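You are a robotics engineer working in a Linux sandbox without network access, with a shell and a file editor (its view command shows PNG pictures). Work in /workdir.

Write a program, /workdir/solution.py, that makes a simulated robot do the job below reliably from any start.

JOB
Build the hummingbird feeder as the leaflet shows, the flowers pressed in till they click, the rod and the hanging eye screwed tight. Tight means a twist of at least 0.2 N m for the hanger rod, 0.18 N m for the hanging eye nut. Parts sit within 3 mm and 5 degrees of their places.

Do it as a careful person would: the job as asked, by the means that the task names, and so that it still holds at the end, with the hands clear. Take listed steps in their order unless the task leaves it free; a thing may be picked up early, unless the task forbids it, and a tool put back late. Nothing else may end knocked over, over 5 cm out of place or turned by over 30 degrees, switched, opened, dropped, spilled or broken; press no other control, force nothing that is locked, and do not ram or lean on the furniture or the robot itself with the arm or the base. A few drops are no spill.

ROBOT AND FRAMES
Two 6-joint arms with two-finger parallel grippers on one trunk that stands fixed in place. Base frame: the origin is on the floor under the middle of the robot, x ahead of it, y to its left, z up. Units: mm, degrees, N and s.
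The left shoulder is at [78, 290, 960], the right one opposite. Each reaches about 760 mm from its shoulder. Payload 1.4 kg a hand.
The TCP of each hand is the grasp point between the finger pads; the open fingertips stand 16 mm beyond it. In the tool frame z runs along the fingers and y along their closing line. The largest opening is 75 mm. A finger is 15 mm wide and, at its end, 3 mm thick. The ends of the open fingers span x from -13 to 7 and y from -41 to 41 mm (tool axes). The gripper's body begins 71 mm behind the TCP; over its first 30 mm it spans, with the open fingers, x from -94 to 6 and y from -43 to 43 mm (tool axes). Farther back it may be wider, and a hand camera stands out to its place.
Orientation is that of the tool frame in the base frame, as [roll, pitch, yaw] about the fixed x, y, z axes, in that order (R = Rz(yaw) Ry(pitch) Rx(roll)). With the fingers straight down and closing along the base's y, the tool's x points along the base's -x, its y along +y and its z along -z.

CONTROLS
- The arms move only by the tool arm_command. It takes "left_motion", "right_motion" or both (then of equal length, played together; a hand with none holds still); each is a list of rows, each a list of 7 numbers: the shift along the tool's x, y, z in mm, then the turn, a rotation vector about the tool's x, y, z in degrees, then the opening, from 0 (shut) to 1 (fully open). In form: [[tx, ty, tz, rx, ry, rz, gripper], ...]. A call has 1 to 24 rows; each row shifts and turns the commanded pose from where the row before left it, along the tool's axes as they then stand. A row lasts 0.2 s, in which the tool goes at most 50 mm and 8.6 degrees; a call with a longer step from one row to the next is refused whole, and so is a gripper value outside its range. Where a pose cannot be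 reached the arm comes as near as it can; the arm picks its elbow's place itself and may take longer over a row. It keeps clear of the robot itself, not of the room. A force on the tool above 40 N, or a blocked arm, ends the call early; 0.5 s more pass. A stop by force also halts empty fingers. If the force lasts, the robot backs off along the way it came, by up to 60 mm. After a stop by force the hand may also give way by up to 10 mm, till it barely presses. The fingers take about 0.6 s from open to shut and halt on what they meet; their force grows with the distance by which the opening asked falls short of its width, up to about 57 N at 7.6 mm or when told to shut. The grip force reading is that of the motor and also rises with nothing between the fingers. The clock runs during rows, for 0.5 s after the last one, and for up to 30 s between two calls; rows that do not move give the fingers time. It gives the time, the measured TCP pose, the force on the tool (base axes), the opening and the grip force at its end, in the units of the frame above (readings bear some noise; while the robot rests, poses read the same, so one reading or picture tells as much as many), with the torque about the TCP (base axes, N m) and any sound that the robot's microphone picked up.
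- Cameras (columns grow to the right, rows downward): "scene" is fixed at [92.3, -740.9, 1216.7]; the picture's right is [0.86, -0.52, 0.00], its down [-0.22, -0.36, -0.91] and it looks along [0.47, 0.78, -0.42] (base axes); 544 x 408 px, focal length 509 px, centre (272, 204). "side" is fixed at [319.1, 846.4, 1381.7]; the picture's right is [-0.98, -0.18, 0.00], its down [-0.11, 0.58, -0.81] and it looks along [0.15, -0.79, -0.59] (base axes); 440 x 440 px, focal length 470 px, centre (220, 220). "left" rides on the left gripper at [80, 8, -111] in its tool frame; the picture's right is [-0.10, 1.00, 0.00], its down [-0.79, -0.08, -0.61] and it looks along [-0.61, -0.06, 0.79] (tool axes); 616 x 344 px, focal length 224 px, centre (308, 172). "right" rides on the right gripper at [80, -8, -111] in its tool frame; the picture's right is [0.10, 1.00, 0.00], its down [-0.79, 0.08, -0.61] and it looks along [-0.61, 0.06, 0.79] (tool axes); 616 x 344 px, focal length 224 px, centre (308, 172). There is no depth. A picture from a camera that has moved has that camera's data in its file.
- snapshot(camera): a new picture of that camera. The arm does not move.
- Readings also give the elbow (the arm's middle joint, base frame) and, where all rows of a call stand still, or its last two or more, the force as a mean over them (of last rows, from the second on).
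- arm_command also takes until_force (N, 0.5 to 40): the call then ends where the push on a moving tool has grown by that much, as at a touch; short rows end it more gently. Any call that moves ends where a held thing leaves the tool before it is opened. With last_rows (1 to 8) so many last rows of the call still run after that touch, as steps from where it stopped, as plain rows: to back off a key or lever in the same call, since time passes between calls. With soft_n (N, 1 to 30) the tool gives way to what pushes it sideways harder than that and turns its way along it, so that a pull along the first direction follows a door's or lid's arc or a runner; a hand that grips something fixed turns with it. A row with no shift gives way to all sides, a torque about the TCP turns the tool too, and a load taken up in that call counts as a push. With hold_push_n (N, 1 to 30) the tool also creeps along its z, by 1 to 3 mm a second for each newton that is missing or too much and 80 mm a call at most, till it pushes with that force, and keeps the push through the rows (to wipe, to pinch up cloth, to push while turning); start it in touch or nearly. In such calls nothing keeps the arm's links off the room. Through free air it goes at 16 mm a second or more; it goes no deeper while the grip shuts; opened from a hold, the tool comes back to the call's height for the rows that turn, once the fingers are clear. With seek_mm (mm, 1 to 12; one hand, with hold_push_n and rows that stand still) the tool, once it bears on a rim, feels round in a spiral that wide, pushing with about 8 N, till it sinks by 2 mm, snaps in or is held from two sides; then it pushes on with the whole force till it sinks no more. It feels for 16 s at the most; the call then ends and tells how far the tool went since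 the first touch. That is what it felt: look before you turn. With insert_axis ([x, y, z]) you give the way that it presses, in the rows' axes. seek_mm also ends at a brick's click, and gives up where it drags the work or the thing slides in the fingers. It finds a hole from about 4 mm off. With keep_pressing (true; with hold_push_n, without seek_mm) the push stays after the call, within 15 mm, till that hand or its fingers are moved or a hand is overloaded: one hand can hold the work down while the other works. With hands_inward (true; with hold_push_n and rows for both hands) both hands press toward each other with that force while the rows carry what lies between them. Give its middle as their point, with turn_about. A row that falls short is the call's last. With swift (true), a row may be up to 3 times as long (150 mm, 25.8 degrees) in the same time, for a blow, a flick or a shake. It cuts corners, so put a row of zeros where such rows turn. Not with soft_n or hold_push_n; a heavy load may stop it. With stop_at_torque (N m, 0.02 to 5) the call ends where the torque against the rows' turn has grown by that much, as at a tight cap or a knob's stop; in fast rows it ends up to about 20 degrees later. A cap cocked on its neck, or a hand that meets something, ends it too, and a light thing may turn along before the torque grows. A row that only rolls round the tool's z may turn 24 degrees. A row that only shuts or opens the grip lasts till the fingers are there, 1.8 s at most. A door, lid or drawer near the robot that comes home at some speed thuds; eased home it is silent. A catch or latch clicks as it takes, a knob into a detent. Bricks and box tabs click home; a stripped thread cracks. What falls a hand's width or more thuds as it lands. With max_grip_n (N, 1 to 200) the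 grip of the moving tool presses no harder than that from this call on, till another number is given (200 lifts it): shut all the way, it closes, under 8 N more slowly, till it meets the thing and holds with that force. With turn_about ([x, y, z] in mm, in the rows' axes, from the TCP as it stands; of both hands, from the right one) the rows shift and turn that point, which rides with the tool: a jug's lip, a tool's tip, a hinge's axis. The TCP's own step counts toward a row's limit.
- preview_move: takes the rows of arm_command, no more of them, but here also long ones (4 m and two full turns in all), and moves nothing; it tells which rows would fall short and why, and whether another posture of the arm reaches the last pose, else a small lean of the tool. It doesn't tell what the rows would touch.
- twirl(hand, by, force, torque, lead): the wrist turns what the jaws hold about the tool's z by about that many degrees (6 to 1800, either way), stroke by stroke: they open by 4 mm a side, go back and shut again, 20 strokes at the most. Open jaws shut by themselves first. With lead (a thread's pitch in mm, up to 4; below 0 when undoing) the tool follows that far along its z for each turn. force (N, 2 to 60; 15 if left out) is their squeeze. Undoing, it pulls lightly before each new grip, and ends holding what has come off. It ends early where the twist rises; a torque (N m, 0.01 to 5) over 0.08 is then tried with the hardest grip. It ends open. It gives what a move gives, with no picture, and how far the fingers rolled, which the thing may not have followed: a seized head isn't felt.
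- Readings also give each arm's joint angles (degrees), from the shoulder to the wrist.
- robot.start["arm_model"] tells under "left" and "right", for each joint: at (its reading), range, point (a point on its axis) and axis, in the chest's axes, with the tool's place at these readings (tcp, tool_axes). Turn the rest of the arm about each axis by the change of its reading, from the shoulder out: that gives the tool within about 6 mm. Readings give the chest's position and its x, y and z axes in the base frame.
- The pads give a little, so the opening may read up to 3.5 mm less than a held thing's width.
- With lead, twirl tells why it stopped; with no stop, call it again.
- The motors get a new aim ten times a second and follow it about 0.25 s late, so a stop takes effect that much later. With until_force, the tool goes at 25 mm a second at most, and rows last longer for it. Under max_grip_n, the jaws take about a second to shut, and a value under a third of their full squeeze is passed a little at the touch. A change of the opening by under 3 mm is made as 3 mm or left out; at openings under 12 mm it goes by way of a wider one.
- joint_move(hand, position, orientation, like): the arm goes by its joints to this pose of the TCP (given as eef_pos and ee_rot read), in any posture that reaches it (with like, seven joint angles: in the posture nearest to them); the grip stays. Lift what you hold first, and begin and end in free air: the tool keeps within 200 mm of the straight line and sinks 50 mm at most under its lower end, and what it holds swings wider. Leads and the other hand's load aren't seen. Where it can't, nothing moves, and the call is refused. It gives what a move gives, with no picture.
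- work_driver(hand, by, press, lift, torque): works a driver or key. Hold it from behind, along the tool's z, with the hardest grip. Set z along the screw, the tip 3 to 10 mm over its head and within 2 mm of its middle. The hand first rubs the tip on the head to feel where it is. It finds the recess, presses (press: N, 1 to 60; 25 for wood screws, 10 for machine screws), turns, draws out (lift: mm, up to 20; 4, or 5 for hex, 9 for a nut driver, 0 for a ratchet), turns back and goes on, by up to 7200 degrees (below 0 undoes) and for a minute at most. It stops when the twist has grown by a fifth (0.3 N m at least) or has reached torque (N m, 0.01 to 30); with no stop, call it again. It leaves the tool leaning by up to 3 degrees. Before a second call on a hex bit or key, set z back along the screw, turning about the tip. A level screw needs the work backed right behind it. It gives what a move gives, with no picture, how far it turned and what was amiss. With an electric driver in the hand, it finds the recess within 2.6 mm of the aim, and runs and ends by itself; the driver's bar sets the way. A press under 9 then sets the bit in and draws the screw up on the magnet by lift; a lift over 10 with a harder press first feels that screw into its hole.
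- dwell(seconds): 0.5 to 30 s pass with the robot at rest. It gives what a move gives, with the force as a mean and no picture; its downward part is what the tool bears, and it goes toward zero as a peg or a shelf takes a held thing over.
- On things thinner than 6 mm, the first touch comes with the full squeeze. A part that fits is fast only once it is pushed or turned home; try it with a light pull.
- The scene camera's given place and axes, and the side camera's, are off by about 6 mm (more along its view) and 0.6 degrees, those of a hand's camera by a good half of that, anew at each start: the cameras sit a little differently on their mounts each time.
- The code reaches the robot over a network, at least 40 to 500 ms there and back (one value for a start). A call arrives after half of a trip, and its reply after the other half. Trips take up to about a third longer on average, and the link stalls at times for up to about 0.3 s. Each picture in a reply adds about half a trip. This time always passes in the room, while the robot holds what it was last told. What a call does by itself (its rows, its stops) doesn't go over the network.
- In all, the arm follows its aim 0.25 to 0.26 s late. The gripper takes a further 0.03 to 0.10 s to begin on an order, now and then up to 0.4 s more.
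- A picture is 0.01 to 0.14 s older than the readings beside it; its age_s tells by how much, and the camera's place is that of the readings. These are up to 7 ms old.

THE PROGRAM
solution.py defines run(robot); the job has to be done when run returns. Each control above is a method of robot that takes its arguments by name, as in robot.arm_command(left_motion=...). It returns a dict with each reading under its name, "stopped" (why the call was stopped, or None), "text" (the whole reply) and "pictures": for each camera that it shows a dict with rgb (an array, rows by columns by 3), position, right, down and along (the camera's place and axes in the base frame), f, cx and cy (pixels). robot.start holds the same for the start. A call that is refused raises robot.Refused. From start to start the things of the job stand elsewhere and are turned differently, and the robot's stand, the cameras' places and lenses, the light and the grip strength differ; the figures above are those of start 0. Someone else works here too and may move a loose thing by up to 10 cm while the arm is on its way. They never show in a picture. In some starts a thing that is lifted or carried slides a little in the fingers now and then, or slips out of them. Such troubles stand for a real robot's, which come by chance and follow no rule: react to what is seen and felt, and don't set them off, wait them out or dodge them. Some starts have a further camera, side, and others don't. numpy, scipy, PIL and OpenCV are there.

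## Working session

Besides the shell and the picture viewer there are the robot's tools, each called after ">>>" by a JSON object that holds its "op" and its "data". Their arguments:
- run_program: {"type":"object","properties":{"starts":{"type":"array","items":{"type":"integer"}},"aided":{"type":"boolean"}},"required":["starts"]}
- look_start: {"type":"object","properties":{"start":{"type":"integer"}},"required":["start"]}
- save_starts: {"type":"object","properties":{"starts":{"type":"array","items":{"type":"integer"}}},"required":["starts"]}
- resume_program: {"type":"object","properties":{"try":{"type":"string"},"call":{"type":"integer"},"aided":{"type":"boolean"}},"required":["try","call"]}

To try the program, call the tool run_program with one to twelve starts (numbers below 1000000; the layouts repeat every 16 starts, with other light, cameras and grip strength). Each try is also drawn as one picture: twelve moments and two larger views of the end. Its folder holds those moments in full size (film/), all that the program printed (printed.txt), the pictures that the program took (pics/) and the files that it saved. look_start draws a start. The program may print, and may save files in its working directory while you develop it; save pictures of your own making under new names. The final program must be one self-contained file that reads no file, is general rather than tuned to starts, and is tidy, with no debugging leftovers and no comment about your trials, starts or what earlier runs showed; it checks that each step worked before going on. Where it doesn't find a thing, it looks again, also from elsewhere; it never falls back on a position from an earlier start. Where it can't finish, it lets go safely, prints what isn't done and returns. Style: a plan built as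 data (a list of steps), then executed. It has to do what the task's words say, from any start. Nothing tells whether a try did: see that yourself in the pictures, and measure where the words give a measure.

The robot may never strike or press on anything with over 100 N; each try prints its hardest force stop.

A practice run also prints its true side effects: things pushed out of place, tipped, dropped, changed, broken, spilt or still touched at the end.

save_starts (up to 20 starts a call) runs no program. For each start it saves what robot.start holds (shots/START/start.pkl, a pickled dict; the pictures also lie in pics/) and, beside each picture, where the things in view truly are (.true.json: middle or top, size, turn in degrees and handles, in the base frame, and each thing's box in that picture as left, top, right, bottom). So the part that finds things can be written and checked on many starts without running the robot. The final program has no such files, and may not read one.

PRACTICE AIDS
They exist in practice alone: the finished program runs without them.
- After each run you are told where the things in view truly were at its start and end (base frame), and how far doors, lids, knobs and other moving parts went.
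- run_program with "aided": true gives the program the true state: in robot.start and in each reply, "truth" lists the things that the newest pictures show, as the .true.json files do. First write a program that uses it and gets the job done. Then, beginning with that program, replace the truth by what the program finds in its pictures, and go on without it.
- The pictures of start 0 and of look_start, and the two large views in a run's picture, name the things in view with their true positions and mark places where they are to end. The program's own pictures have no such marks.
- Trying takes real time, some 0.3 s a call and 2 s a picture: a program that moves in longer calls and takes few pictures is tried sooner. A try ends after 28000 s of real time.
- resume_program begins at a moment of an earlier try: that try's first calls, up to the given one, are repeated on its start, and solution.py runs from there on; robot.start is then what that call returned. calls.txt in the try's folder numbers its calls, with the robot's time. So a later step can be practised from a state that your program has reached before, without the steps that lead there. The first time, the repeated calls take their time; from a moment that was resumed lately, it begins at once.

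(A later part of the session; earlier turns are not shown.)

```bash
cd /workdir/dev; cat src/g_hand.py src/h_grasps.py
```

```text
# ---------------------------------------------------------------- moving

FRICTION = np.array([(0.28, 0.15, 0.34, 0.72, 0.66, 0.7), (0, 0.52, 0.29, 0.05, 0, 0)])
SAG = np.array([0.0, -0.085, -0.15, -0.25, 0.0, 0.0])
DELAY = np.array([0.0, 0.05, 0.06, 0.08, 0.1, 0.08])
STIFFNESS = np.radians([80, 80, 80, 10, 10, 10])
LIFT = np.array([0.0, -1.0, 0.0, 1.0, 0.0, 0.0])
TUCKED = np.array([0.0, 80.0])
OPEN = 75.0


class Trouble(Exception):
    """A step did not work."""


def pointing(azimuth, pitch):
    """Tool axes with the fingers leaning by pitch from straight down toward the azimuth."""
    return rot(np.multiply.outer(azimuth, UP)) @ rot(np.multiply.outer(pitch, (0, -1, 0))) @ np.diag([-1.0, 1.0, -1.0])


def eased(count):
    return (1 - np.cos(np.pi * np.arange(1, count + 1) / count))[:, None] / 2


class Hand(Arm):
    """Drives an arm. Each joint trails its command by its friction, so the command leads it by as much."""

    def __init__(self, robot, world, side):
        super().__init__(world, robot.start, side)
        self.robot, self.reading, self.rows, self.sounds = robot, robot.start, [], ''
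        self.command, self.grip, self.held, self.held_width, self.taken_at = self.q.copy(), 1.0, None, 0.0, None
        self.trail, self.trail_spread = np.zeros((6, 2)), np.array([np.diag([f, 0.15]) ** 2 for f in (0.1, 0.25, 0.2, 0.2, 0.15, 0.15)])

    @property
    def friction(self):
        return self.drag(self.q)[0]

    @property
    def twist(self):
        """The torque with which the tool turns something clockwise, seen from above."""
        return self.reading[self.side + '_ft_torque'][2]

    @property
    def slack(self):
        """The command at which the joints, as they stand, push on nothing."""
        return self.q + self.drag(self.q)[1]

    def drag(self, q):
        """By how many degrees friction and sag keep the joints from their command."""
        load = self.chain.loads(q)
        return FRICTION[0] + FRICTION[1] * np.abs(load) + self.trail[:, 0], SAG * load + self.trail[:, 1]

    def queue(self, commands):
        """Adds rows to the next call; a step too long for one row is split."""
        for command in commands:
            for count in range(1, 40):
                poses = self.chain.links(np.linspace(self.command, command, count + 1))[0]
                steps = inv(poses[:-1]) @ poses[1:]
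                rows = np.c_[steps[:, :3, 3], turn_of(steps[:, :3, :3]), np.full(count, self.grip)]
                if norm(rows[:, :3]).max() < 120 and norm(rows[:, 3:6]).max() < 25:
                    break
            self.rows, self.command = self.rows + list(rows), np.array(command)

    def send(self, commands, **options):
        """Plays the rows. Returns whether they ran to their end."""
        self.queue(commands)
        rows, self.rows = np.array(self.rows), []
        if (norm(rows[:, :3]) > 49).any() or (norm(rows[:, 3:6]) > 8.5).any():
            options['swift'] = True
        for first in range(0, len(rows), 24):
            self.reading = self.robot.arm_command(**{self.side + '_motion': rows[first:first + 24].tolist()}, **options)
            self.sounds += str(self.reading.get('heard') or '')
            for arm in self.world.arms:
                arm.read(self.reading)
            if self.reading['stopped']:
                self.command = self.q.copy()
                break
        if self.held and self.width < max(self.held_width - 6, 0.3 * self.held_width):
            part = self.lose()
            raise Trouble('the %s slipped out' % part.kind)
        return not self.reading['stopped']

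    def lose(self):
        part, self.held = self.held, None
        part.hand_to(None)
        part.put_at(raised(part.pose, self.world.board - put(part.pose, part.shape.cloud)[:, 2].min()), [20, 20, 5, 10, 10, 0])
        part.sure = False
        return part

    def follow(self, path, rest=2, free=True, push=0.0):
        """Takes the joints along the path, a row for each of its points, pushing down with the tool if asked."""
        start, at, lead, way, commands = self.q, self.q, self.command - self.slack, np.zeros(6), []
        lead = np.clip(lead, -self.friction, self.friction)
        speeds = np.gradient(np.vstack([start, path, path[-1]]), axis=0)[1:-1] / 0.2
        speeds[-1] = 0
        for q, speed, friction, sag in zip(path, speeds, *self.drag(path)):
            moves = np.abs(q - at) > 0.12
            way = np.where(moves, np.sign(q - at), way)
            lead = np.where(moves, way * friction, lead)
            at = np.where(moves | (np.sign(q - at) == way), q, at)
            commands.append(at + lead + sag + DELAY * speed + (self.lead_for(q, push) if push else 0))
        done = self.send(commands + commands[-1:] * rest)
        if done and free and len(path) > 4:
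            self.learn_trail(way * (np.abs(self.q - start) > 1.5) * (way == np.sign(self.q - start)))
        return done

    def learn_trail(self, way):
        """Learns how far the joints that moved trail their command."""
        misses = np.clip(self.command - self.slack - way * self.friction, -0.6, 0.6)
        for j in np.flatnonzero(way):
            row, spread = np.array([way[j], 1.0]), self.trail_spread[j] + np.diag([0.02, 0.04]) ** 2
            gain = spread @ row / (row @ spread @ row + 0.22 ** 2)
            self.trail[j] += gain * misses[j]
            self.trail_spread[j] = spread - np.outer(gain, row @ spread)

    def line(self, goal, speed=110, **options):
        """Moves the tool straight to a true pose."""
        step = gap(self.pose, goal)
        length = max(norm(step[:3]), 2.5 * norm(step[3:]))
        path, room = self.solve(moved(self.pose, eased(int(6 * length / speed + 0.4 * np.sqrt(length)) + 2) * step))
        if room.min() < -4 or np.abs(np.diff(np.vstack([self.q, path]), axis=0)).max() > 25:
            raise Trouble('the %s arm does not reach' % self.side)
        return self.follow(path, **options)

    def clearance(self, poses, points, width):
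        """For each tool pose, the gripper's distance from the nearest of the points (80 at most), and its lowest height."""
        low = np.min([put(pose, block.corners)[..., 2].min(-1) for pose, block in self.blocks(poses, width)], 0)
        points = points[points[:, 2] > low.min() - 40]
        points = points[norm(points[:, None] - put(poses[::3], (-20, 0, -90))).min(1) < 260]
        near = np.full(len(poses), 80.0)
        for pose, block in self.blocks(poses, width) if len(points) else ():
            near = np.minimum(near, block.distance(pose, points))
        return near, low

    def cloud(self, q=None):
        """Points on this arm and on what it holds, for the other arm to keep away from."""
        q = self.q if q is None else q
        joints, tool = self.chain.links(q)[1], self.pose_at(q)
        corners = [put(pose, (block.corners[:, None] + block.corners).reshape(-1, 3)[::3] / 2) for pose, block in self.blocks(tool)]
        forearm = line(joints[2], joints[3], 40)[0][:, None] + 45 * np.r_[np.eye(3), -np.eye(3)]
        load = [put(tool @ self.held.local, self.held.cloud)] if self.held else []
        return np.concatenate(corners + load + [forearm.reshape(-1, 3)])

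    def obstacles(self, skip=(), arms=True):
        clouds = [put(part.pose, part.shape.cloud) for part in self.world.things()
                  if part not in skip and part.parent not in skip and not part.carried]
        return np.concatenate(clouds + [arm.cloud() for arm in self.world.arms if arms and arm is not self] + [np.zeros((1, 3))])

    def room_along(self, path, points):
        """The distance of the gripper and of what it holds from the points and the board, along a path."""
        poses = self.pose_at(path)
        near, low = self.clearance(poses, points, self.width if self.held else max(self.width, self.grip * OPEN))
        if self.held:
            load = put(poses @ self.held.local, self.held.cloud[::4])
            middle, bottom, top = load.mean(1), load[..., 2].min(1), load[..., 2].max(1)
            radius = norm((load - middle[:, None])[..., :2]).max(1)
            aside = norm(points[None, :, :2] - middle[:, None, :2]) - radius[:, None]
            apart = np.maximum(bottom[:, None] - points[:, 2], points[:, 2] - top[:, None])
            near, low = np.minimum(near, np.maximum(aside, apart).min(1)), np.minimum(low, bottom)
        return np.minimum(near, low - self.world.board - BOARD)

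    def route(self, q, start=None):
        """The way by the joints to q that rises least while it keeps clear, and how much room it has to spare."""
        start = self.q if start is None else start
        points, u, best = self.obstacles(), np.linspace(0, 1, 25)[:, None], (-np.inf, None)
        ends = self.room_along(np.array([start, q]), points)
        for height, wait in ((0, 0), (4, 0.03), (8, 0.07), (13, 0.11), (19, 0.13), (13, 0.25), (26, 0.13), (26, 0.27)):
            across = ramp(u, wait, 1 - wait)
            hump = np.sin(np.pi / 2 * np.minimum(ramp(u, 0, 0.35), ramp(u, 1, 0.65)))
            path = start + (q - start) * (3 * across ** 2 - 2 * across ** 3 if height else u) + height * hump * LIFT
            path = np.clip(path, np.minimum(self.chain.limits[0] + 3, np.minimum(start, q)),
                           np.maximum(self.chain.limits[1] - 3, np.maximum(start, q)))
            tool = self.pose_at(path)[:, :3, 3]
            wanted = np.minimum(25, np.minimum(ends[0] - 2 + 0.25 * norm(tool - tool[0]), ends[1] - 2 + 0.25 * norm(tool - tool[-1])))
            best = max(best, ((self.room_along(path, points) - wanted).min(), path), key=lambda way: way[0])
            if best[0] > 0:
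                break
        return best

    def detour(self, q):
        """The best way to q by a place higher up, or nearer to the trunk, than its two ends."""
        ways = []
        for end in (q, self.q):
            for via in (end + 14 * LIFT, end + 28 * LIFT, np.r_[end[0], TUCKED, end[3:]]):
                via = np.clip(via, self.chain.limits[0] + 3, self.chain.limits[1] - 3)
                if self.room_along(via[None], self.obstacles())[0] > 15:
                    legs = self.route(via), self.route(q, via)
                    ways.append((min(spare for spare, _ in legs), np.vstack([path for _, path in legs])))
                    if ways[-1][0] > 0:
                        return ways[-1]
        return max(ways, key=lambda way: way[0], default=(-np.inf, None))

    def travel(self, path, speed):
        length = np.r_[0, np.cumsum(np.abs(np.diff(path, axis=0) * (1.2, 1.2, 1, 0.8, 0.7, 0.55)).max(1) + 1e-9)]
        stations = eased(int(6 * length[-1] / speed + 0.5 * np.sqrt(length[-1])) + 2)[:, 0] * length[-1]
        if not self.follow(np.array([np.interp(stations, length, joint) for joint in path.T]).T):
            raise Trouble('the %s arm was stopped on its way' % self.side)

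    def reach(self, poses):
        """Joint angles for tool poses, wherever the arm now stands, and their room."""
        wrist = put(poses, (-44, 0, -166)) - self.chain.points[0]
        q = np.zeros(poses.shape[:-2] + (6,)) + (0, 35, 90, 35, 90, 0)
        q[..., 0] = -heading(wrist)
        q[..., 5] = np.clip((heading(poses[..., :3, 1]) - heading(wrist) + 90) % 360 - 180, -125, 125)
        return self.solve(poses, q)

    def outside(self, pose, least=45):
        """A pose clear of all things, which the arm reaches, and from which the open fingers slide straight to this one."""
        slant, far, lean = np.reshape(np.meshgrid([0, 25, -25, 50, -50, 75, -75, 100, -100], [least, 70, 100], [0, 12, 24]), (3, -1))
        outward = unit(np.cross(pose[:3, 3] - self.chain.points[0], UP))
        steps = np.c_[far[:, None] * around(slant)[:, [1, 0]] @ (pose[:3, [0, 2]] * (1, -1)).T, np.outer(lean, outward)]
        effort, points, best = 0.05 * far + 0.1 * lean + 0.03 * np.abs(slant), self.obstacles(), (-np.inf, pose)
        reached = self.reach(moved(pose, steps))[1] > 2
        for i in np.argsort(effort):
            if reached[i] and 14 - effort[i] > best[0]:
                poses = moved(pose, np.outer(np.linspace(0, 1, 9), steps[i]))
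                near, low = self.clearance(poses, points, self.grip * OPEN)
                if near.min() > min(near[0], 4) - 1.5 and low.min() > min(low[0] - 1, self.world.board + 25) and self.reach(poses[1:])[1].min() > -2:
                    shut = min(self.clearance(poses[-1:], points, width)[0][0] for width in (0, 25, 50))
                    best = max(best, (min(shut, 14) - effort[i], poses[-1]), key=lambda way: way[0])
        return best[1]

    def withdraw(self):
        if self.clearance(self.pose[None], self.obstacles(arms=False), 0)[0][0] < 14 or self.pose[2, 3] < self.world.board + 50:
            self.line(self.outside(self.pose))

    def set_fingers(self, width, force=None):
        self.grip = float(np.clip(width / OPEN, 0, 1))
        return self.send([self.command], **({'max_grip_n': force} if force else {}))

    def sway(self, point):
        """How a point of the tool moves for each degree of each joint."""
        return (lever(point - self.pose[:3, 3]) @ self.kinematics()[1])[:3]

    def miss(self, point, target):
        """How far the target lies beside the arc on which the shoulder alone moves a point of the tool."""
        along = unit(self.sway(point)[:, 1])
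        return target - point - along * (along @ (target - point))

    def trim(self, point, target):
        """Brings the point onto that arc with the wrist, whose roll makes the finest steps. The shoulder keeps the height."""
        whole, step = self.sway(point), np.zeros(6)
        sway = np.array([self.miss(point, point + column) for column in whole.T]).T
        for joints in ([3, 5], [3, 4]):
            step[:] = 0
            step[joints] = np.clip(np.linalg.lstsq(sway[:, joints], self.miss(point, target), rcond=None)[0], -3, 3)
            if abs(step[5]) < 2.2:
                break
        step[1] = -(whole @ step)[2] / whole[2, 1]
        way = np.sign(step) * (np.abs(step) * norm(whole.T) > (0, 2.0, 0, 0.35, 0.35, 0.15))
        ready = np.where(way != 0, self.slack + way * np.maximum(self.friction, way * (self.command - self.slack)), self.command)
        before = self.q
        self.send([ready + share * np.abs(way) * step for share in (0, 0.6, 1, 1, 1)])
        self.trace('trim', np.round(step * np.abs(way), 2).tolist(), np.round(self.q - before, 2).tolist(), quiet=True)

    def dip(self, point, depth):
        """Lowers a point of the tool by the shoulder alone."""
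        step = np.eye(6)[1] * -depth / self.sway(point)[2, 1]
        return self.follow(self.q + np.outer((0.13 / abs(step[1]), 0.45, 0.85, 1), step), free=False)

    def rub(self, point):
        """Rubs a point that bears lightly on something to and fro, in lanes side by side, so that it drops into a hole."""
        sway = self.sway(point)
        reach = self.friction[3] + norm(sway[:, 3]) * 0.06 / STIFFNESS[3] / 1.2 + 2.0 / norm(sway[:2, 3])
        lanes = np.repeat([0, 0.7, -0.7, 1.4, -1.4], 4) / norm(sway[:2, 5])
        commands = np.tile(self.command, (22, 1))
        commands[:, 1] -= np.linspace(0, 3, 22) / sway[2, 1]
        commands[:, 3] = self.slack[3] + np.r_[-0.5, -1, -np.cos(np.arange(1, 19) * np.pi / 4), 0, 0] * reach * np.sign(sway[2, 3])
        commands[2:, 5] = self.slack[5] + lanes + np.sign(lanes) * self.friction[5]
        commands[-2:, 5] = self.slack[5]
        self.send(commands)

    def lead_for(self, q, force, point=None):
        """How far the command has to lead the joints to push straight down (N) at a point, by default the TCP."""
        J = self.chain.jacobian(q)[1]
        return -force * (J if point is None else lever(point - self.pose[:3, 3]) @ J)[2] / np.radians(1000) / STIFFNESS

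    def most_push(self):
        """The hardest push before the command leads the tool so far that the arm counts as blocked."""
        lag = self.kinematics()[1] @ self.lead_for(self.q, 1.0)
        return min(105 / norm(lag[:3]), 18 / norm(lag[3:]))

    def press(self, point, force):
        """Pushes a point of the tool straight down for a moment."""
        pushes = self.slack + np.outer((0.3, 0.6, 0.85, 1, 1, 1, 0.6, 0.3), self.lead_for(self.q, force, point))
        self.send([*pushes, self.command, self.command])

    def picture(self):
        return Picture(self.camera, self.robot.snapshot(camera=self.side)['pictures'][self.side])


# ---------------------------------------------------------------- choosing grasps

# Where on its axis a part is held and how wide it is there, how low the fingertips may go, how far the TCP
# stays back, how hard the fingers press, and every how many degrees the part offers them a grip.
Hold = namedtuple('Hold', 'height width floor depth force every', defaults=[15])
HOLDS = {'cover': Hold(21, 25.6, 11.5, 4, 35), 'ring': Hold(10, 37.2, 2.5, 4, 30), 'flower': Hold(22, 30.5, 13.5, 5, 42, 60),
         'rod': Hold(106, 5.6, 84, 0, 40), 'roof': Hold(35, 26.8, 26.5, 4, 35), 'cup': Hold(16, 51.5, 3, 3, 20),
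         'nut': Hold(8, 26, 2, 8, 40), 'basin': Hold(64, 6.6, 58.3, 4, 57)}
AZIMUTHS = np.arange(24) * 15.0
BACK = frame((0, 0, -50))

# A part is set down at pose, turned by one of turns; it comes from rise above, and is then screwed on by twist.
# A firm goal needs the grip that the part offers. The fingers should not lean by more than lean; to spare them
# that, the part may be left tilted by as much as it rights itself.
Goal = namedtuple('Goal', 'pose turns rise twist firm lean rights', defaults=[0, False, 90, 0])
Grasp = namedtuple('Grasp', 'cost hand tool turn opening')


def upright(pose):
    return angle(pose[:3, 2], UP) < 30


def tip_height(poses, opening=0.0):
    return put(poses, [(x, y, TIP) for x in (6.4, -5.5) for y in (opening / 2, -opening / 2)])[..., 2].min(-1)


def grips(hold, pitches, first=0.0):
    """Tool poses in the part's frame, by azimuth and pitch, each as deep as the fingertips may go."""
    poses = frame(hold.height * UP, pointing(first + AZIMUTHS[:, None], pitches[None, :])) @ frame((1.5, 0, 0))
    depth = np.clip((hold.floor - tip_height(poses)) / np.maximum(-poses[..., 2, 2], 0.3), hold.depth, 12.5)
    return poses @ frame(-depth[..., None] * UP)


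def strain(hand, poses, *further):
    """A cost for each tool pose, infinite unless the arm reaches it and the further poses that belong to it."""
    cost, down = np.full(poses.shape[:-2], np.inf), poses[..., 2, 2] < 0.1
    if down.any():
        q, room = hand.reach(poses[down])
        for pose in further:
            good = room > 3
            if good.any():
                room[good] = np.minimum(room[good], hand.reach(pose[down][good])[1])
        lean = angle(poses[down][:, :3, 2], -UP)
        cost[down] = np.where(room > 3, 3.5 * ramp(room, 18, 3) ** 2 + (lean / 35) ** 2 + (q[:, 5] / 110) ** 2 + ((q[:, 4] - 90) / 50) ** 2, np.inf)
    return cost


def placing_strain(hand, goal, tools):
    poses = goal.pose @ tools
    return strain(hand, poses, raised(poses, goal.rise), *([goal.pose @ spin(-goal.twist) @ tools] if goal.twist else []))


def crowding(hand, pose, points, width, floor, own=()):
    """A cost for how near the gripper comes to things, at the pose and on its way there."""
    near, low = hand.clearance(pose @ frame(np.outer((0, -15, -35), UP)), points, width)
    palm = min(put(pose, block.corners)[:, 2].min() for block in PALM + FINGER[2:]) - hand.world.board
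    if len(own) and hand.clearance(pose[None], own, width)[0][0] < 1 or near.min() < 2.5 or low[0] < floor + 1.5 or palm < 8:
        return np.inf
    return 3 * ramp(near.min(), 10, 2.5) ** 2 + 2 * ramp(palm, 25, 8) ** 2


def spared(pitch, goal):
    """By how much a part that rights itself is left tilted, so that the gripper stays clear of the table."""
    return np.clip(pitch - np.clip(pitch, -30, 40), -goal.rights, goal.rights)


def best_grasp(hand, part, pose, goal, others):
    """The best way for a hand to take the part from the pose to the goal, clear of the points in others."""
    hold, floor = HOLDS[part.kind], put(pose, part.shape.cloud)[:, 2].min()
    pitches = np.arange(-30, 61, 7.5) if upright(pose) else np.arange(-100, 101, 7.5)
    tools = grips(hold, pitches, 0 if upright(pose) else heading(pose[2, :3]))
    tools = tools @ frame(-np.clip(floor + 3 - tip_height(pose @ tools, hold.width + 16), 0, 10)[..., None] * UP)
    taking, take = pose @ tools, np.full(tools.shape[:2], np.inf)
    askew = AZIMUTHS[:, None] % (hold.every if upright(pose) else 180) > 0
    offered = ~(askew & goal.firm) & (np.abs(taking[..., 2, 1]) < (0.45 if upright(pose) else 0.3))
    take[offered] = strain(hand, taking[offered], raised(taking[offered], 35))
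    take += 3 * askew
    if np.isinf(take.min()):
        return None
    place, steps = np.full(take.shape, np.inf), np.round(np.asarray(goal.turns) / 15).astype(int)
    useful = np.any([np.roll(np.isfinite(take), step, 0) for step in steps], 0)
    placed = grips(hold, pitches - spared(pitches, goal)) if goal.rights else tools
    place[useful] = placing_strain(hand, goal, placed[useful])
    place += ((pitches - 12) / 45) ** 2 * upright(goal.pose) + (np.maximum(pitches - goal.lean, 0) / 4) ** 2
    place += (spared(pitches, goal) / 20) ** 2
    costs = take[:, None] + place[(np.arange(24)[:, None] + steps) % 24]
    own = put(pose, part.shape.cloud[norm(part.shape.cloud[:, :2]) > hold.width / 2 + 3])
    openings, fetching, leaving, best = ((min(OPEN, hold.width + 20), 0), (hold.width + 11, 2.2)), {}, {}, None
    for index in np.argsort(costs, axis=None)[:1500]:
        i, k, j = np.unravel_index(index, costs.shape)
        cost, n = costs[i, k, j], (i + steps[k]) % 24
        if not np.isfinite(cost) or best and cost > best.cost - 0.1:
            break
        if (i, j) not in fetching:
            fetching[i, j] = min((crowding(hand, taking[i, j], others, width, floor, own) + extra, width) for width, extra in openings)
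        if np.isfinite(fetching[i, j][0]) and (n, j) not in leaving:
            leaving[n, j] = crowding(hand, goal.pose @ placed[n, j], others, hold.width + 8, hand.world.board - BOARD)
        cost += fetching[i, j][0] + leaving.get((n, j), 0)
        if np.isfinite(cost) and (best is None or cost < best.cost):
            best = Grasp(cost, hand, tools[i, j], goal.turns[k], fetching[i, j][1])
    return best


def righted(hand, goal):
    """The held part's pose in the tool once it has righted itself."""
    local = hand.held.local
    return moved(local, np.eye(6)[4] * -spared(heading(-local[[2, 0], 2]), goal))


def best_turn(hand, goal):
    """The turn at which the hand best sets down what it holds, as that now sits between its fingers."""
    tools, others = spin(np.array(goal.turns)) @ inv(righted(hand, goal)), hand.obstacles(arms=False)
    costs = [cost + min(5, crowding(hand, goal.pose @ tool, others, hand.width + 8, hand.world.board - BOARD)) if cost < np.inf else cost
             for cost, tool in zip(placing_strain(hand, goal, tools), tools)]
    return goal.turns[np.argmin(costs)] if min(costs) < np.inf else None
```

```bash
cd /workdir/dev; cat src/i_looking.py src/l_plan.py
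```

```text
# ---------------------------------------------------------------- looking

# Hand, place of the TCP, azimuth and pitch from which its camera sees a stretch of the table.
LOOKOUTS = [('left', 330, 370, 1000, 5, 0), ('left', 470, 300, 975, 0, 12), ('right', 330, -270, 1000, 0, 0),
            ('right', 470, -200, 975, 8, 12), ('left', 450, 140, 970, -15, 12), ('right', 420, -60, 970, 20, 12),
            ('left', 320, 150, 995, -15, -3), ('right', 460, -380, 970, -8, 12), ('left', 440, 460, 970, 15, 12),
            ('right', 300, -80, 995, 20, -3)]
ASIDE = {'left': (250, 420, 990), 'right': (250, -380, 990)}

# How far a held part may have slid down between the fingers, and by how much it may have swung.
SLIPS = [(0, 0), (0, 11), (0, -11), (7, 0), (15, 0), (23, 0), (-6, 0), (0, 24), (0, -24), (8, 14), (8, -14)]


class Looker:
    """Moves the hands about and keeps track of the parts."""

    def __init__(self, robot):
        self.robot, self.world = robot, World()
        self.left, self.right = self.hands = [Hand(robot, self.world, side) for side in ('left', 'right')]
        self.parts = self.world.parts
        for name in PARTS:
            self.parts[name] = Body(self.world, None, np.eye(4), np.zeros(6), name.split()[0])
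        self.basin = self.parts['basin']

    def other(self, hand):
        return self.right if hand is self.left else self.left

    def built(self):
        """What shows where the build stands, the best marks first. The basin counts until the cover hides it."""
        return [part for part in map(self.parts.get, ('ring', 'roof', 'cover', 'rod', 'cup')) if part.fitted] or [self.basin]

    def study(self, picture, parts):
        """Measures those of the parts that the picture shows; returns the ones that it confirms."""
        seen = []
        for part in dict.fromkeys(mark for part in parts for mark in (self.built() if part is self.basin else [part])):
            quality = part.known and self.world.track(picture, part, 3.0 if part.parent is None else 1.5)
            if part.parent is picture.camera.parent and quality < 0.45 and self.world.outline(picture, part, 8)[1] > 0.25:
                quality = self.regain(picture, part, quality) or quality
            if quality:
                settle(self.world, part.parent if part.fitted else part)
                seen.append(part)
            self.trace('study', picture.camera.parent.side, part.kind, round(float(quality), 2), quiet=True)
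        return seen

    def regain(self, picture, part, quality):
        """Looks for a held part along the ways in which it may slide and swing between the fingers."""
        local, down = part.local, unit(-part.parent.pose[2, :3] * (1, 0, 1))

        def trial(slide, swing):
            part.put_at(frame(slide * down, rot((0, swing, 0))) @ local, [2.5, 0.5, 3, 1.5, 5, 1.5])
            return self.world.track(picture, part, 0)
        found = self.world.best_of(part, (partial(trial, *slip) for slip in SLIPS), 0.6, 0.75)
        self.trace('regain', part.kind, round(float(quality), 2), round(found, 2), gap(local, part.local))
        return found

    def refind(self, picture):
        """Looks for the whole build farther afield, in case it has been moved or has turned."""
        mark, local = self.built()[0], self.basin.local
        keyed = [part for part in self.built() if part.shape.symmetry]

        def trial(shift):
            self.basin.put_at(frame(shift) @ local, [25, 25, 1, 0.3, 0.3, 0])
            for least in (0.2, 0.5):
                quality = self.world.track(picture, mark, 4, least)
                self.basin.loosen([4, 4, 0, 0, 0, 0])
                if quality and keyed:
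                    self.basin.put_at(self.basin.local @ spin(self.world.turn_to_fit(picture, keyed[0])), [4, 4, 1, 0.3, 0.3, 3])
            return quality
        found = self.world.best_of(self.basin, (partial(trial, shift) for shift in [np.zeros(3), *60 * around(np.arange(6) * 60)]), 0.55, 0.7)
        self.trace('refind', round(found, 2), gap(local, self.basin.local))
        return found

    def landmarks(self, picture):
        """The parts on the table that the picture shows, the largest first."""
        eye = picture.camera.pose
        near = [part for part in self.world.things() if not part.carried and (part in self.built() or not part.fitted and part is not self.basin)
                and picture.within(put(inv(eye), part.place)) and norm(part.place - eye[:3, 3]) < PATCH[part.kind][2] - 40]
        return sorted(near, key=lambda part: norm(part.place - eye[:3, 3]) / part.shape.size)

    def confirm(self, picture, part):
        """Measures a loose part; where it fits poorly, tries the other ways in which it may rest there."""
        quality = self.world.track(picture, part, 3.0)
        if quality < 0.72 and part.shape.radius < 30 and self.world.outline(picture, part, 8)[1] > 0.45:
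            pixel = picture.pixel(put(inv(picture.camera.pose) @ part.pose, STANCES[part.kind][0].seen * UP))
            if self.world.best_of(part, stances(self.world, picture, part, pixel), max(quality, 0.55), 0.78):
                quality, part.level = 1.0, False
        self.trace('confirm', part.kind, round(float(quality), 2), part.place, angle(part.pose[:3, 2], UP))
        return quality > 0.45

    def overview(self, hand, wanted=None):
        """Checks all that the hand's camera shows against what is believed, and looks for what is missing."""
        picture = hand.picture()
        if hand.width > 40 and not hand.held:
            self.world.track(picture, hand)
        for part in self.landmarks(picture):
            loose = part.parent is None
            if self.confirm(picture, part) if part is wanted and loose else self.study(picture, [part]):
                part.sure = True
                settle(self.world, part)
            elif loose and (part is wanted or self.world.outline(picture, part, 8)[1] > 0.7):
                part.sure = False
        flowers = sorted((part for part in self.world.things() if part.kind == 'flower'),
                         key=lambda part: (part.parent is None, part is not wanted, not part.sure))
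        for i, flower in enumerate(flowers):
            if flower.parent is None and any(twin.known and norm(twin.place - flower.place) < 20 for twin in flowers[:i]):
                flower.known = flower.sure = False
        find(self.world, picture)

    def look(self, hand, *parts):
        return self.study(hand.picture(), parts)

    def measure(self, hand, *parts):
        """Both cameras look at the build and at the parts. Returns those that either of them confirms."""
        marks, pictures = [part for part in self.built() if part not in parts], [eye.picture() for eye in (hand, self.other(hand))]
        seen = [part for picture in pictures for part in self.study(picture, marks)]
        if not seen and any(self.refind(picture) for picture in pictures[::-1]):
            seen = [part for picture in pictures for part in self.study(picture, marks)]
        if not seen:
            self.basin.sure = False
            raise Trouble('the basin is not where it was')
        return seen + [part for picture in pictures for part in self.study(picture, parts)]

    def stand_aside(self, hand):
        self.move(hand, frame(ASIDE[hand.side], pointing(0, 0)), yielding=True)

    def make_room(self, hand, *poses):
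        """Sends the other hand aside if it is in the way of this one at any of the tool poses."""
        other = self.other(hand)
        points = np.concatenate([hand.cloud(hand.reach(pose)[0]) for pose in poses])
        if other.clearance(other.pose[None], points, other.width)[0][0] < 45:
            self.stand_aside(other)

    def move(self, hand, pose, yielding=False):
        """Takes the tool to a pose by a free way. Unless it yields to the other hand, that one makes room."""
        q, room = hand.reach(pose)
        if room < -2:
            raise Trouble('the %s arm does not reach' % hand.side)
        if not yielding:
            self.make_room(hand, pose)
        spare, path = hand.route(q)
        if spare < -5 and not yielding and norm(self.other(hand).pose[:3, 3] - ASIDE[self.other(hand).side]) > 50:
            self.stand_aside(self.other(hand))
            spare, path = hand.route(q)
        if spare < -5:
            spare, path = max((spare, path), hand.detour(q), key=lambda way: way[0])
        self.trace('move', hand.side, pose[:3, 3], angle(pose[:3, 2], -UP), 'spare', spare, quiet=spare > 0)
        if spare < -12:
            raise Trouble('there is no free way for the %s arm' % hand.side)
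        hand.travel(path, 60 if hand.held else 80)

    def lookout(self, side, x, y, z, azimuth, pitch):
        """Looks out from there, or from higher up if the build is in the way."""
        hand = getattr(self, side)
        poses = frame([(x - 0.6 * up, y, z + up) for up in (0, 40, 80, 120)], pointing(azimuth, pitch))
        poses = poses[(hand.clearance(poses, hand.obstacles(arms=False), OPEN)[0] > 30) & (hand.reach(poses)[1] > 0)]
        if len(poses) and not hand.held:
            hand.grip = 1.0
            self.move(hand, poses[0])
            self.overview(hand)

    def survey(self):
        for count, lookout in enumerate(LOOKOUTS):
            if count >= 4 and all(part.sure for part in self.parts.values() if part.shape.radius > 20):
                break
            self.lookout(*lookout)

    def view_pose(self, hand, point, distances, pitches, points, target=None, slope=-0.42):
        """A pose from which this hand's camera sees the point, with the gripper clear of the points."""
        azimuth, mount = heading(point - hand.chain.points[0]), hand.camera.local
        for distance in distances:
            for pitch in pitches:
                for turn in (0, 15, -15, 35, -35):
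                    R = pointing(azimuth + turn, pitch)
                    eye = point - distance * R @ mount[:3, :3] @ unit(np.array([0, slope, 1]))
                    pose = frame(eye - R @ mount[:3, 3], R)
                    if hand.reach(pose)[1] > 4 and (target is None or self.world.past_parts(eye, point[None], target).all()):
                        near, low = hand.clearance(pose[None], points, OPEN)
                        if near[0] > 50 and low[0] > self.world.board + 40:
                            return pose

    def viewers(self, point, target=None, distances=(230, 270, 320, 380)):
        """Takes one free hand after the other to where its camera sees the point from close by."""
        for hand in sorted(self.hands, key=lambda hand: norm(point - hand.chain.points[0])):
            pose = self.view_pose(hand, point, distances, (10, 22, 35, 0), hand.obstacles(arms=False), target)
            if pose is not None and not hand.held:
                hand.grip = 1.0
                self.move(hand, pose)
                yield hand

    def inspect(self, point, part):
        """Looks for the part at a point, from close by."""
        part.sure = False
        for hand in self.viewers(point + 10 * UP, part):
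            self.overview(hand, part)
            break
        return part.sure

    def locate_build(self):
        """Finds the basin with what is mounted on it."""
        if self.basin in self.built():
            return self.locate(self.basin)
        for hand in self.viewers(self.basin.place + 50 * UP, distances=(270, 320, 380)):
            picture = hand.picture()
            if self.built()[0] in self.study(picture, self.built()) or self.refind(picture):
                self.basin.sure = True
                return
        raise Trouble('the feeder is nowhere to be seen')

    def locate(self, part):
        """Finds a loose part: where it was last seen, else at whatever looked like it, else from the lookouts."""
        if part.known and self.inspect(part.place, part):
            return
        part.hand_to(None)
        checked = []
        for lookout in [None] + LOOKOUTS:
            if lookout:
                self.lookout(*lookout)
            leads = sorted((lead for lead in self.world.leads if lead[1] == part.kind), key=lambda lead: -lead[0])
            self.world.leads = [lead for lead in self.world.leads if lead[1] != part.kind]
            fresh = [point for _, _, point in leads if all(norm(point - old) > 60 for old in checked)]
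            for point in [part.place] if part.sure else fresh[:2]:
                if part.sure or all(norm(point - old) > 60 for old in checked):
                    checked.append(point)
                    if self.inspect(point, part) and (norm(part.place - point) < 60 or self.inspect(part.place, part)):
                        return
        raise Trouble('the %s is nowhere to be seen' % part.kind)

    def watch(self, hand, point, *poses):
        """Puts the other hand where its camera sees the build up to the point, clear of this hand's poses."""
        other, foot = self.other(hand), self.basin.place + 45 * UP
        points = np.concatenate([other.obstacles()] + [hand.cloud(hand.reach(pose)[0]) for pose in poses])
        distances = np.array([220, 260, 310, 370]) + 0.25 * abs(point[2] - foot[2])
        pose = self.view_pose(other, (point + foot) / 2, distances, (45, 35, 25), points, slope=-0.33)
        if pose is None:
            self.make_room(hand, *poses)
        elif norm(gap(other.pose, pose)[:3]) > 25:
            other.grip = 1.0
            self.move(other, pose)


# ---------------------------------------------------------------- the plan

# A step that is not needed only makes the later ones easier.
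Step = namedtuple('Step', 'text action arguments needed', defaults=[(), True])
PLAN = [Step('look over the table', Builder.survey, needed=False),
        Step('find the basin', Builder.locate_build),
        Step('put the cover on the basin', Builder.fit, ['cover']),
        Step('make room around the feeder', Builder.clear_space, needed=False),
        Step('put the perch ring on the cover', Builder.fit, ['ring']),
        Step('bring the feeder within easy reach', Builder.carry_build, needed=False),
        *[Step('press in flower %d' % number, Builder.click_in) for number in (1, 2, 3, 4)],
        Step('start the hanger rod on its thread', Builder.screw_on, ['rod']),
        Step('screw the hanger rod tight', Builder.tighten, ['rod']),
        Step('slide the rain roof onto the rod', Builder.fit, ['roof']),
        Step('slide the ant moat onto the rod', Builder.fit, ['cup']),
        Step('start the hanging eye on its thread', Builder.screw_on, ['nut']),
        Step('screw the hanging eye tight', Builder.tighten, ['nut'])]
TRIES = 4


def carry_out(builder, step):
    """Tries a step, and again after whatever went wrong. Returns whether it worked."""
    for attempt in range(TRIES):
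        try:
            if attempt and builder.basin.known:
                builder.locate_build()
            step.action(builder, *step.arguments)
            return True
        except (Trouble, builder.robot.Refused) as trouble:
            print('Could not %s: %s.' % (step.text, trouble))
            builder.recover()
    return False


def run(robot):
    builder = Builder(robot)
    for index, step in enumerate(PLAN):
        if not carry_out(builder, step) and step.needed:
            print('Not done: %s.' % '; '.join(step.text for step in PLAN[index:] if step.needed))
            return
    builder.recover()
    print('The feeder is built.')
```

```bash
cd /workdir/dev; cat src/j_fitting.py
```

```text
# ---------------------------------------------------------------- fitting parts

# What a part sits on and how high in that one's frame; how far above that it meets its hole or pin, with which
# height of its own; from how high it comes; how well it must be aimed; how far the fingers may lean; the turns it
# may have; and where it comes to rest before it is pressed or screwed on.
Seat = namedtuple('Seat', 'on height mouth aim clear tolerance lean turns rest', defaults=[AZIMUTHS, 0.0])
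SEATS = {'cover': Seat('basin', 29.0, 34.0, 5.0, 55, 1.0, 40), 'ring': Seat('cover', 9.0, 18.8, 0.0, 45, 1.2, 40, AZIMUTHS[::6]),
         'flower': Seat('cover', 1.0, 8.0, 0.0, 30, 0.9, 22, rest=1.3), 'rod': Seat('basin', 56.8, 11.2, 0.0, 33, 0.9, 22, rest=8.8),
         'roof': Seat('rod', 57.0, 59.0, 22.5, 100, 1.2, 32), 'cup': Seat('rod', 100.2, 38.3, 0.0, 60, 0.9, 25),
         'nut': Seat('rod', 127.9, 10.6, 0.0, 32, 0.9, 22, rest=8.2)}
THREADED = ('rod', 'nut')
PECKS = 1.8 * np.r_[np.zeros((2, 3)), around([0, 180, 90, 270])]
AWKWARD = 6.0
EASY_REACH = 455.0


class Mount:
    """A part on its way onto its seat. Heights count from where it is to end."""

    def __init__(self, part, port=None):
        self.part, self.port, self.seat, self.turn = part, port, SEATS[part.kind], 0.0
        self.offset = self.seat.height * UP + (0 if port is None else PORT_RADIUS * around(90.0 * port))
        self.keyed = len(self.seat.turns) < len(AZIMUTHS)

    def pose(self, height=0.0):
        return self.part.world.parts[self.seat.on].pose @ frame(self.offset + height * UP) @ spin(self.turn)

    def goal(self):
        return Goal(self.pose() @ spin(-self.turn), self.seat.turns, self.seat.clear, 60 * (self.part.kind in THREADED), True, self.seat.lean)

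    def tool(self, height):
        return self.pose(height) @ inv(self.part.local)

    @property
    def point(self):
        return put(self.part.pose, self.seat.aim * UP)

    @property
    def mouth(self):
        return put(self.pose(self.seat.mouth), self.seat.aim * UP)

    @property
    def height(self):
        return put(inv(self.pose()), self.point)[2] - self.seat.aim

    @property
    def aside(self):
        return norm(put(inv(self.pose()), self.point)[:2])

    @property
    def tilt(self):
        return angle(self.part.pose[:3, 2], self.pose()[:3, 2])

    @property
    def askew(self):
        return heading(self.part.pose[:3, 0] @ self.pose()[:3, :3])

    def entered(self):
        return self.height < self.seat.mouth - min(3.0, 0.6 * (self.seat.mouth - self.seat.rest))

    def seated(self):
        return self.aside < 3 and self.tilt < 4 and self.height < self.seat.rest + 2.5 and (not self.keyed or abs(self.askew) < 4)


class Handler(Looker):
    """Takes parts and sets them down."""

    def __init__(self, robot):
        super().__init__(robot)
        self.homes, self.site = {}, None

    def choose(self, part, pose, goal, extra=np.zeros((0, 3))):
        """The best grasp of either hand that takes the part from the pose to the goal."""
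        others = np.r_[self.left.obstacles(skip=[part], arms=False), extra]
        found = [best_grasp(hand, part, pose, goal, others) for hand in self.hands]
        return min((grasp for grasp in found if grasp), key=lambda grasp: grasp.cost, default=None)

    def stretch(self, point):
        """How far the nearer arm has to reach out for the point."""
        return min(norm((point - hand.chain.points[0])[:2]) for hand in self.hands)

    def wide_parts(self, *kinds):
        """Points on parts of the feeder as they will sit where it is finished."""
        heights = {'basin': 0, 'ring': 38, 'rod': 57, 'roof': 114}
        site = self.basin.place if self.site is None else self.site
        return np.concatenate([SHAPES[kind].cloud + site + heights[kind] * UP for kind in kinds])

    def rests(self, part, pose):
        """The ways to set down a part that has the pose, upright or as it lies: where it is, or where a wide part first stood."""
        others = np.r_[self.left.obstacles(skip=[part], arms=False), self.wide_parts('basin', 'ring')]
        others = others[others[:, 2] < self.world.board + 70, :2]
        own = np.append(put(pose, part.shape.middle)[:2], put(pose, part.shape.cloud)[:, 2].min())
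        spots = [own]
        for other, home in self.homes.items():
            spare = min(other.shape.radius - part.shape.radius - 10, 0.55 * other.shape.radius)
            ways = around([heading(hand.chain.points[0] - home) for hand in self.hands] + [0, 90, 270])
            spots += [home, *home + spare * ways] if spare > 15 else [home] if spare > -18 else []
        for spot in spots:
            free = norm(others - spot[:2]).min() - 3
            if free > part.shape.radius:
                yield Goal(frame(spot), AZIMUTHS, 30, rights=40 * (part.kind == 'nut' and not upright(pose)))
            for turn in AZIMUTHS[::3] if free > part.shape.size and not upright(pose) else ():
                yield Goal(frame(spot) @ spin(turn) @ frame(-own) @ pose, [0.0], 30)

    def relay(self, part, goal, limit=np.inf):
        """Moves the part to a spot from which it goes to the goal at a cost under the limit. Returns whether there was one."""
        options, shoulder = [], min((hand.chain.points[0] for hand in self.hands), key=lambda point: norm(point - goal.pose[:3, 3]))
        rests = sorted(self.rests(part, part.pose), key=lambda rest: norm(rest.pose[:3, 3] - shoulder) + 1000 * (not upright(rest.pose)))
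        for rest in rests:
            first = self.choose(part, part.pose, rest)
            second = first and self.choose(part, rest.pose, goal)
            if second and second.cost < limit:
                options.append((second.cost + first.cost / 2, first, rest))
                if len(options) == 6 or second.cost + first.cost < AWKWARD:
                    break
        if options:
            cost, first, rest = min(options, key=lambda option: option[0])
            self.trace('relay', part.kind, first.hand.side, first.cost, cost - first.cost / 2, rest.pose[:3, 3], upright(rest.pose))
            self.take(part, first)
            self.set_down(first.hand, rest)
        return bool(options)

    def fetch(self, part, mounts):
        """Takes the part with the grasp that best suits one of the mounts. Returns the hand and that mount."""
        if part.carried:
            return part.parent, mounts[0]
        for last in (False, False, False, True):
            self.locate(part)
            options = [(grasp, mount) for mount in mounts for grasp in [self.choose(part, part.pose, mount.goal())] if grasp]
            grasp, mount = min(options, key=lambda option: option[0].cost, default=(None, mounts[0]))
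            self.trace('fetch', part.kind, part.place, grasp and (grasp.hand.side, round(grasp.cost, 1), round(angle(grasp.tool[:3, 2], -UP))))
            if last or grasp and grasp.cost < AWKWARD or not self.relay(part, mount.goal(), grasp.cost - 2.5 if grasp else np.inf):
                break
        if grasp is None:
            raise Trouble('no hand gets the %s to its seat' % part.kind)
        self.take(part, grasp)
        return grasp.hand, mount

    def take(self, part, grasp):
        hand, planned = grasp.hand, part.pose
        hand.grip = grasp.opening / OPEN
        self.make_room(hand, planned @ grasp.tool)
        outside = hand.outside(planned @ grasp.tool, 50)
        self.move(hand, outside)
        for back in (50, 18):
            picture = hand.picture()
            if not self.study(picture, [part]) and (back > 20 or self.world.outline(picture, part, 8)[1] > 0.6):
                part.sure = False
                raise Trouble('the %s is not where it was' % part.kind)
            if back > 20:
                way = gap(planned @ grasp.tool, outside)
                hand.line(moved(part.pose @ grasp.tool, way * 18 / max(18, norm(way[:3]))), speed=70)
        self.close_in(hand, part.pose @ grasp.tool)
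        if part.parent is None and part.pose[2, 2] > 0.999 and part.shape.radius > 50:
            self.homes.setdefault(part, part.place)
        self.grasp(hand, part)
        self.lift(hand)
        self.look(hand, part)
        self.trace('took', part.kind, hand.width, gap(inv(grasp.tool), part.local))

    def lift(self, hand, height=30):
        """Lifts the held part straight up; off the build, far enough to clear it."""
        part = hand.held
        if part is not self.basin and norm((part.place - self.basin.place)[:2]) < 60:
            height = max(5, SEATS[part.kind].clear - Mount(part).height)
        hand.line(raised(hand.pose, height))

    def close_in(self, hand, pose, tolerance=1.8):
        for speed in (70, 40, 40):
            if norm(gap(hand.pose, pose)[:3]) > tolerance:
                hand.line(pose, speed=speed)

    def pinch(self, hand, hold):
        hand.set_fingers(0, hold.force)
        return abs(hand.width - hold.width + 1) < 4

    def grasp(self, hand, part):
        """Shuts the fingers on a round part, which centres it between them."""
        hold, opening = HOLDS[part.kind], hand.width
        if not self.pinch(hand, hold):
            self.trace('missed', hand.width)
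            hand.set_fingers(opening)
            part.sure = False
            raise Trouble('the fingers missed the %s' % part.kind)
        hand.held, hand.held_width, hand.taken_at, hand.sounds, part.level = part, hand.width, part.pose, '', False
        part.hand_to(hand)
        part.loosen([0.7, 3, 0.7, 4, 1.5, 0.5])
        local, rows = part.local, np.zeros((2, len(self.world.state)))
        rows[0, part.at] = lever(local[:3, 2] * hold.height)[1] / 0.4
        rows[1, part.at[3:]] = np.cross(local[:3, 2], (0, 1, 0)) / 1.5
        self.world.learn(rows, -np.array([put(local, hold.height * UP)[1] / 0.4, np.degrees(local[1, 2]) / 1.5]))

    def let_go(self, hand, parent):
        """Eases off, opens the fingers and draws them away."""
        part, hand.held = hand.held, None
        part.hand_to(parent)
        part.loosen([1.5, 1.5, 2, 1.5, 1.5, 1.5])
        hand.queue([hand.slack] * 2)
        hand.set_fingers(hand.width + 14)
        hand.withdraw()

    def set_down(self, hand, goal):
        part, turn = hand.held, best_turn(hand, goal)
        if turn is None:
            raise Trouble('the %s cannot be set down there' % part.kind)
        pose = goal.pose @ spin(turn)
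        self.move(hand, raised(pose, 28) @ inv(righted(hand, goal)))
        self.look(hand, part, self.built()[0])
        part.put_at(righted(hand, goal))
        hand.line(raised(pose, 8) @ inv(part.local), speed=50)
        hand.dip(part.place, part.place[2] - pose[2, 3] + 3)
        self.let_go(hand, None)

    def put_away(self, hand):
        """Sets down what the hand holds at a free spot, or else where it was taken."""
        self.lift(hand, 10)
        rests = self.rests(hand.held, hand.taken_at) if hand.held is not self.basin else ()
        self.set_down(hand, next((rest for rest in rests if best_turn(hand, rest) is not None), Goal(hand.taken_at, AZIMUTHS, 30)))

    def clear_space(self):
        """Picks the site for finishing the feeder, and moves those parts away that no hand could take once it grows there."""
        small = [part for part in self.world.things() if part.parent is None and part.shape.radius < 30]
        costs = {part: self.choose(part, part.pose, Goal(part.pose, [0.0], 30)) for part in small}
        hemmed_in = any(costs[part] is None and norm(part.place - self.basin.place) < 150 for part in small)
        home = self.homes.get(self.parts['cover'], self.basin.place)
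        if hemmed_in or self.stretch(self.basin.place) > max(EASY_REACH, self.stretch(home) + 25):
            self.site = home
        for part, now in costs.items():
            wide = self.wide_parts('basin', 'ring', *(('rod', 'roof') if part.kind in ('cup', 'nut') else ()))
            if now and norm(wide - part.place).min() < 130:
                later = self.choose(part, part.pose, Goal(part.pose, [0.0], 30), wide)
                self.trace('space', part.kind, now.cost, later and later.cost, quiet=True)
                if later is None or later.cost > now.cost + 5:
                    self.locate(part)
                    self.relay(part, Goal(frame(wide.mean(0) + 60 * UP), AZIMUTHS, 30))

    def carry_build(self):
        """Carries the build by its stud to the site where it is to be finished."""
        if self.site is not None and norm(self.basin.place - self.site) > 40:
            goal = Goal(frame(self.site), AZIMUTHS, 30)
            grasp = self.choose(self.basin, self.basin.pose, goal)
            if grasp is None:
                raise Trouble('no hand can carry the basin')
            self.trace('carry', grasp.hand.side, grasp.cost, angle(grasp.tool[:3, 2], -UP), self.site)
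            self.take(self.basin, grasp)
            self.set_down(grasp.hand, goal)
            self.locate_build()
        self.site = None


class Fitter(Handler):
    """Puts parts on their seats."""

    def __init__(self, robot):
        super().__init__(robot)
        self.free_ports = [0, 1, 2, 3]

    def aim(self, hand, mount, offset):
        """Brings the held part to where the shoulder alone can dip it into its hole, or onto its pin."""
        seat, far = mount.seat, True
        for last in [False] * 5 + [True]:
            if far:
                arc = hand.sway(mount.point)[:, 1]
                hand.line(frame(9 * arc / arc[2] + offset) @ mount.tool(seat.mouth), speed=50)
            seen = self.measure(hand, mount.part)
            miss, above = norm(hand.miss(mount.point, mount.mouth + offset)), mount.height - seat.mouth
            self.trace('aim', above, hand.miss(mount.point, mount.mouth + offset), 'tilt', mount.tilt, ''.join(part.kind[:2] for part in seen))
            far = miss > 6 or not 2.0 < above < 15 or mount.tilt > 5
            if last or not far and miss < seat.tolerance:
                return
            if not far:
                hand.trim(mount.point, mount.mouth + offset)

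    def enter(self, hand, mount):
        """Dips the part; if it bears on a rim, nudges it and then rubs it about. Returns whether it may be in."""
        hand.dip(mount.point, mount.height - mount.seat.mouth + 5.5)
        for nudge in (partial(hand.press, force=6), hand.rub, None):
            self.measure(hand, mount.part)
            self.trace('dipped', mount.height - mount.seat.mouth, 'aside', mount.aside, 'tilt', mount.tilt, true=mount.part.kind)
            if mount.entered() or mount.aside > 5 or nudge is None or nudge == hand.rub and angle(hand.pose[:3, 2], -UP) > 35:
                return mount.aside < 5 and (mount.entered() or mount.part.kind in THREADED)
            nudge(mount.point)

    def insert(self, hand, mount, finish):
        """Brings the held part over its seat and tries to start it in, until finish tells that it is home."""
        seat, turn = mount.seat, best_turn(hand, mount.goal())
        if turn is None:
            raise Trouble('the %s sits badly in the fingers' % mount.part.kind)
        mount.turn = turn
        self.watch(hand, mount.mouth, mount.tool(seat.clear), *(mount.pose() @ spin(-turn) @ inv(mount.part.local)
                                                               for turn in ((0, 50, 100) if mount.part.kind in THREADED else (0,))))
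        self.move(hand, mount.tool(seat.clear))
        self.measure(hand, mount.part)
        if norm(gap(hand.pose, mount.tool(seat.clear))[:2]) > 12:
            self.move(hand, mount.tool(seat.clear))
        for offset in PECKS:
            self.aim(hand, mount, offset)
            if self.enter(hand, mount) and finish(hand, mount):
                return
            hand.line(raised(hand.pose, max(seat.mouth + 7 - mount.height, 3)), speed=50, free=False)
        raise Trouble('the %s does not go in' % mount.part.kind)

    def lower(self, hand, mount):
        """Lowers the part as far as it goes. Returns whether it is then well in."""
        before = np.inf
        while mount.seat.rest + 1.5 < mount.height < before - 2.5:
            before = mount.height
            hand.line(mount.tool(max(before - 16, mount.seat.rest - 3)), speed=40, free=False)
            self.trace('lower', mount.height, mount.aside)
        return mount.height < mount.seat.mouth - 8

    def click(self, hand, mount):
        """Presses the flower harder and harder. Returns whether it has clicked."""
        for force in (22, 30, 37, 45):
            hand.press(mount.point, force)
            self.trace('press', force, hand.sounds, mount.height, mount.aside)
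            if 'snap' in hand.sounds:
                return True
            self.measure(hand, mount.part)
            if not mount.entered():
                break
        return False

    def on_seat(self, mount, eyes):
        """Looks at a part that has been let go. Returns whether it is seen on its seat."""
        part, pictures = mount.part, [eye.picture() for eye in eyes]
        for picture in pictures:
            self.study(picture, self.built())

        def trial(local):
            part.put_at(local, [1.2, 1.2, 3, 2, 2, 3])
            return max([self.world.track(picture, part, 1.0) for picture in pictures])
        resting = inv(self.basin.pose) @ mount.pose(mount.seat.rest)
        part.sure = bool(self.world.best_of(part, [partial(trial, local) for local in (resting, part.local)], 0.4, 0.7))
        self.trace('released', part.sure, mount.height, mount.aside, mount.tilt, mount.askew, mount.seated(), true=part.kind)
        if not part.sure:
            part.put_at(resting, [1.2, 1.2, 3, 2, 2, 3])
        return part.sure and mount.seated()

    def release(self, hand, mount):
        """Lets go of the part. Returns whether it is seen on its seat, from here or on a closer look."""
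        self.let_go(hand, self.basin)
        if not mount.keyed:
            mount.turn += mount.askew
        return self.on_seat(mount, self.hands) or any(self.on_seat(mount, [eye]) for eye in self.viewers(mount.pose()[:3, 3]))

    def fasten(self, mount):
        """From now on the part counts as mounted, square on its seat."""
        part, sideways = mount.part, [0, 1, 3, 4]
        misses = gap(part.local, inv(self.basin.pose) @ mount.pose())
        self.world.learn(np.eye(len(self.world.state))[part.at[sideways]] / 0.4, misses[sideways] / 0.4)
        part.fitted = part.sure = True

    def fit(self, name):
        """Sets a part on its seat."""
        hand, mount = self.fetch(self.parts[name], [Mount(self.parts[name])])
        self.insert(hand, mount, self.lower)
        if not self.release(hand, mount):
            raise Trouble('the %s is not on its seat' % name)
        self.fasten(mount)

    def click_in(self):
        """Presses one more flower into a port until it clicks. Those near the arms go first and leave room for the others."""
        flower = min((self.parts[name] for name in FLOWERS if not self.parts[name].fitted),
                     key=lambda part: (not part.carried, not part.known, self.stretch(part.place)))
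        hand, mount = self.fetch(flower, [Mount(flower, port) for port in self.free_ports])
        self.insert(hand, mount, self.click)
        self.free_ports.remove(mount.port)
        try:
            self.release(hand, mount)
        finally:
            self.fasten(mount)
```

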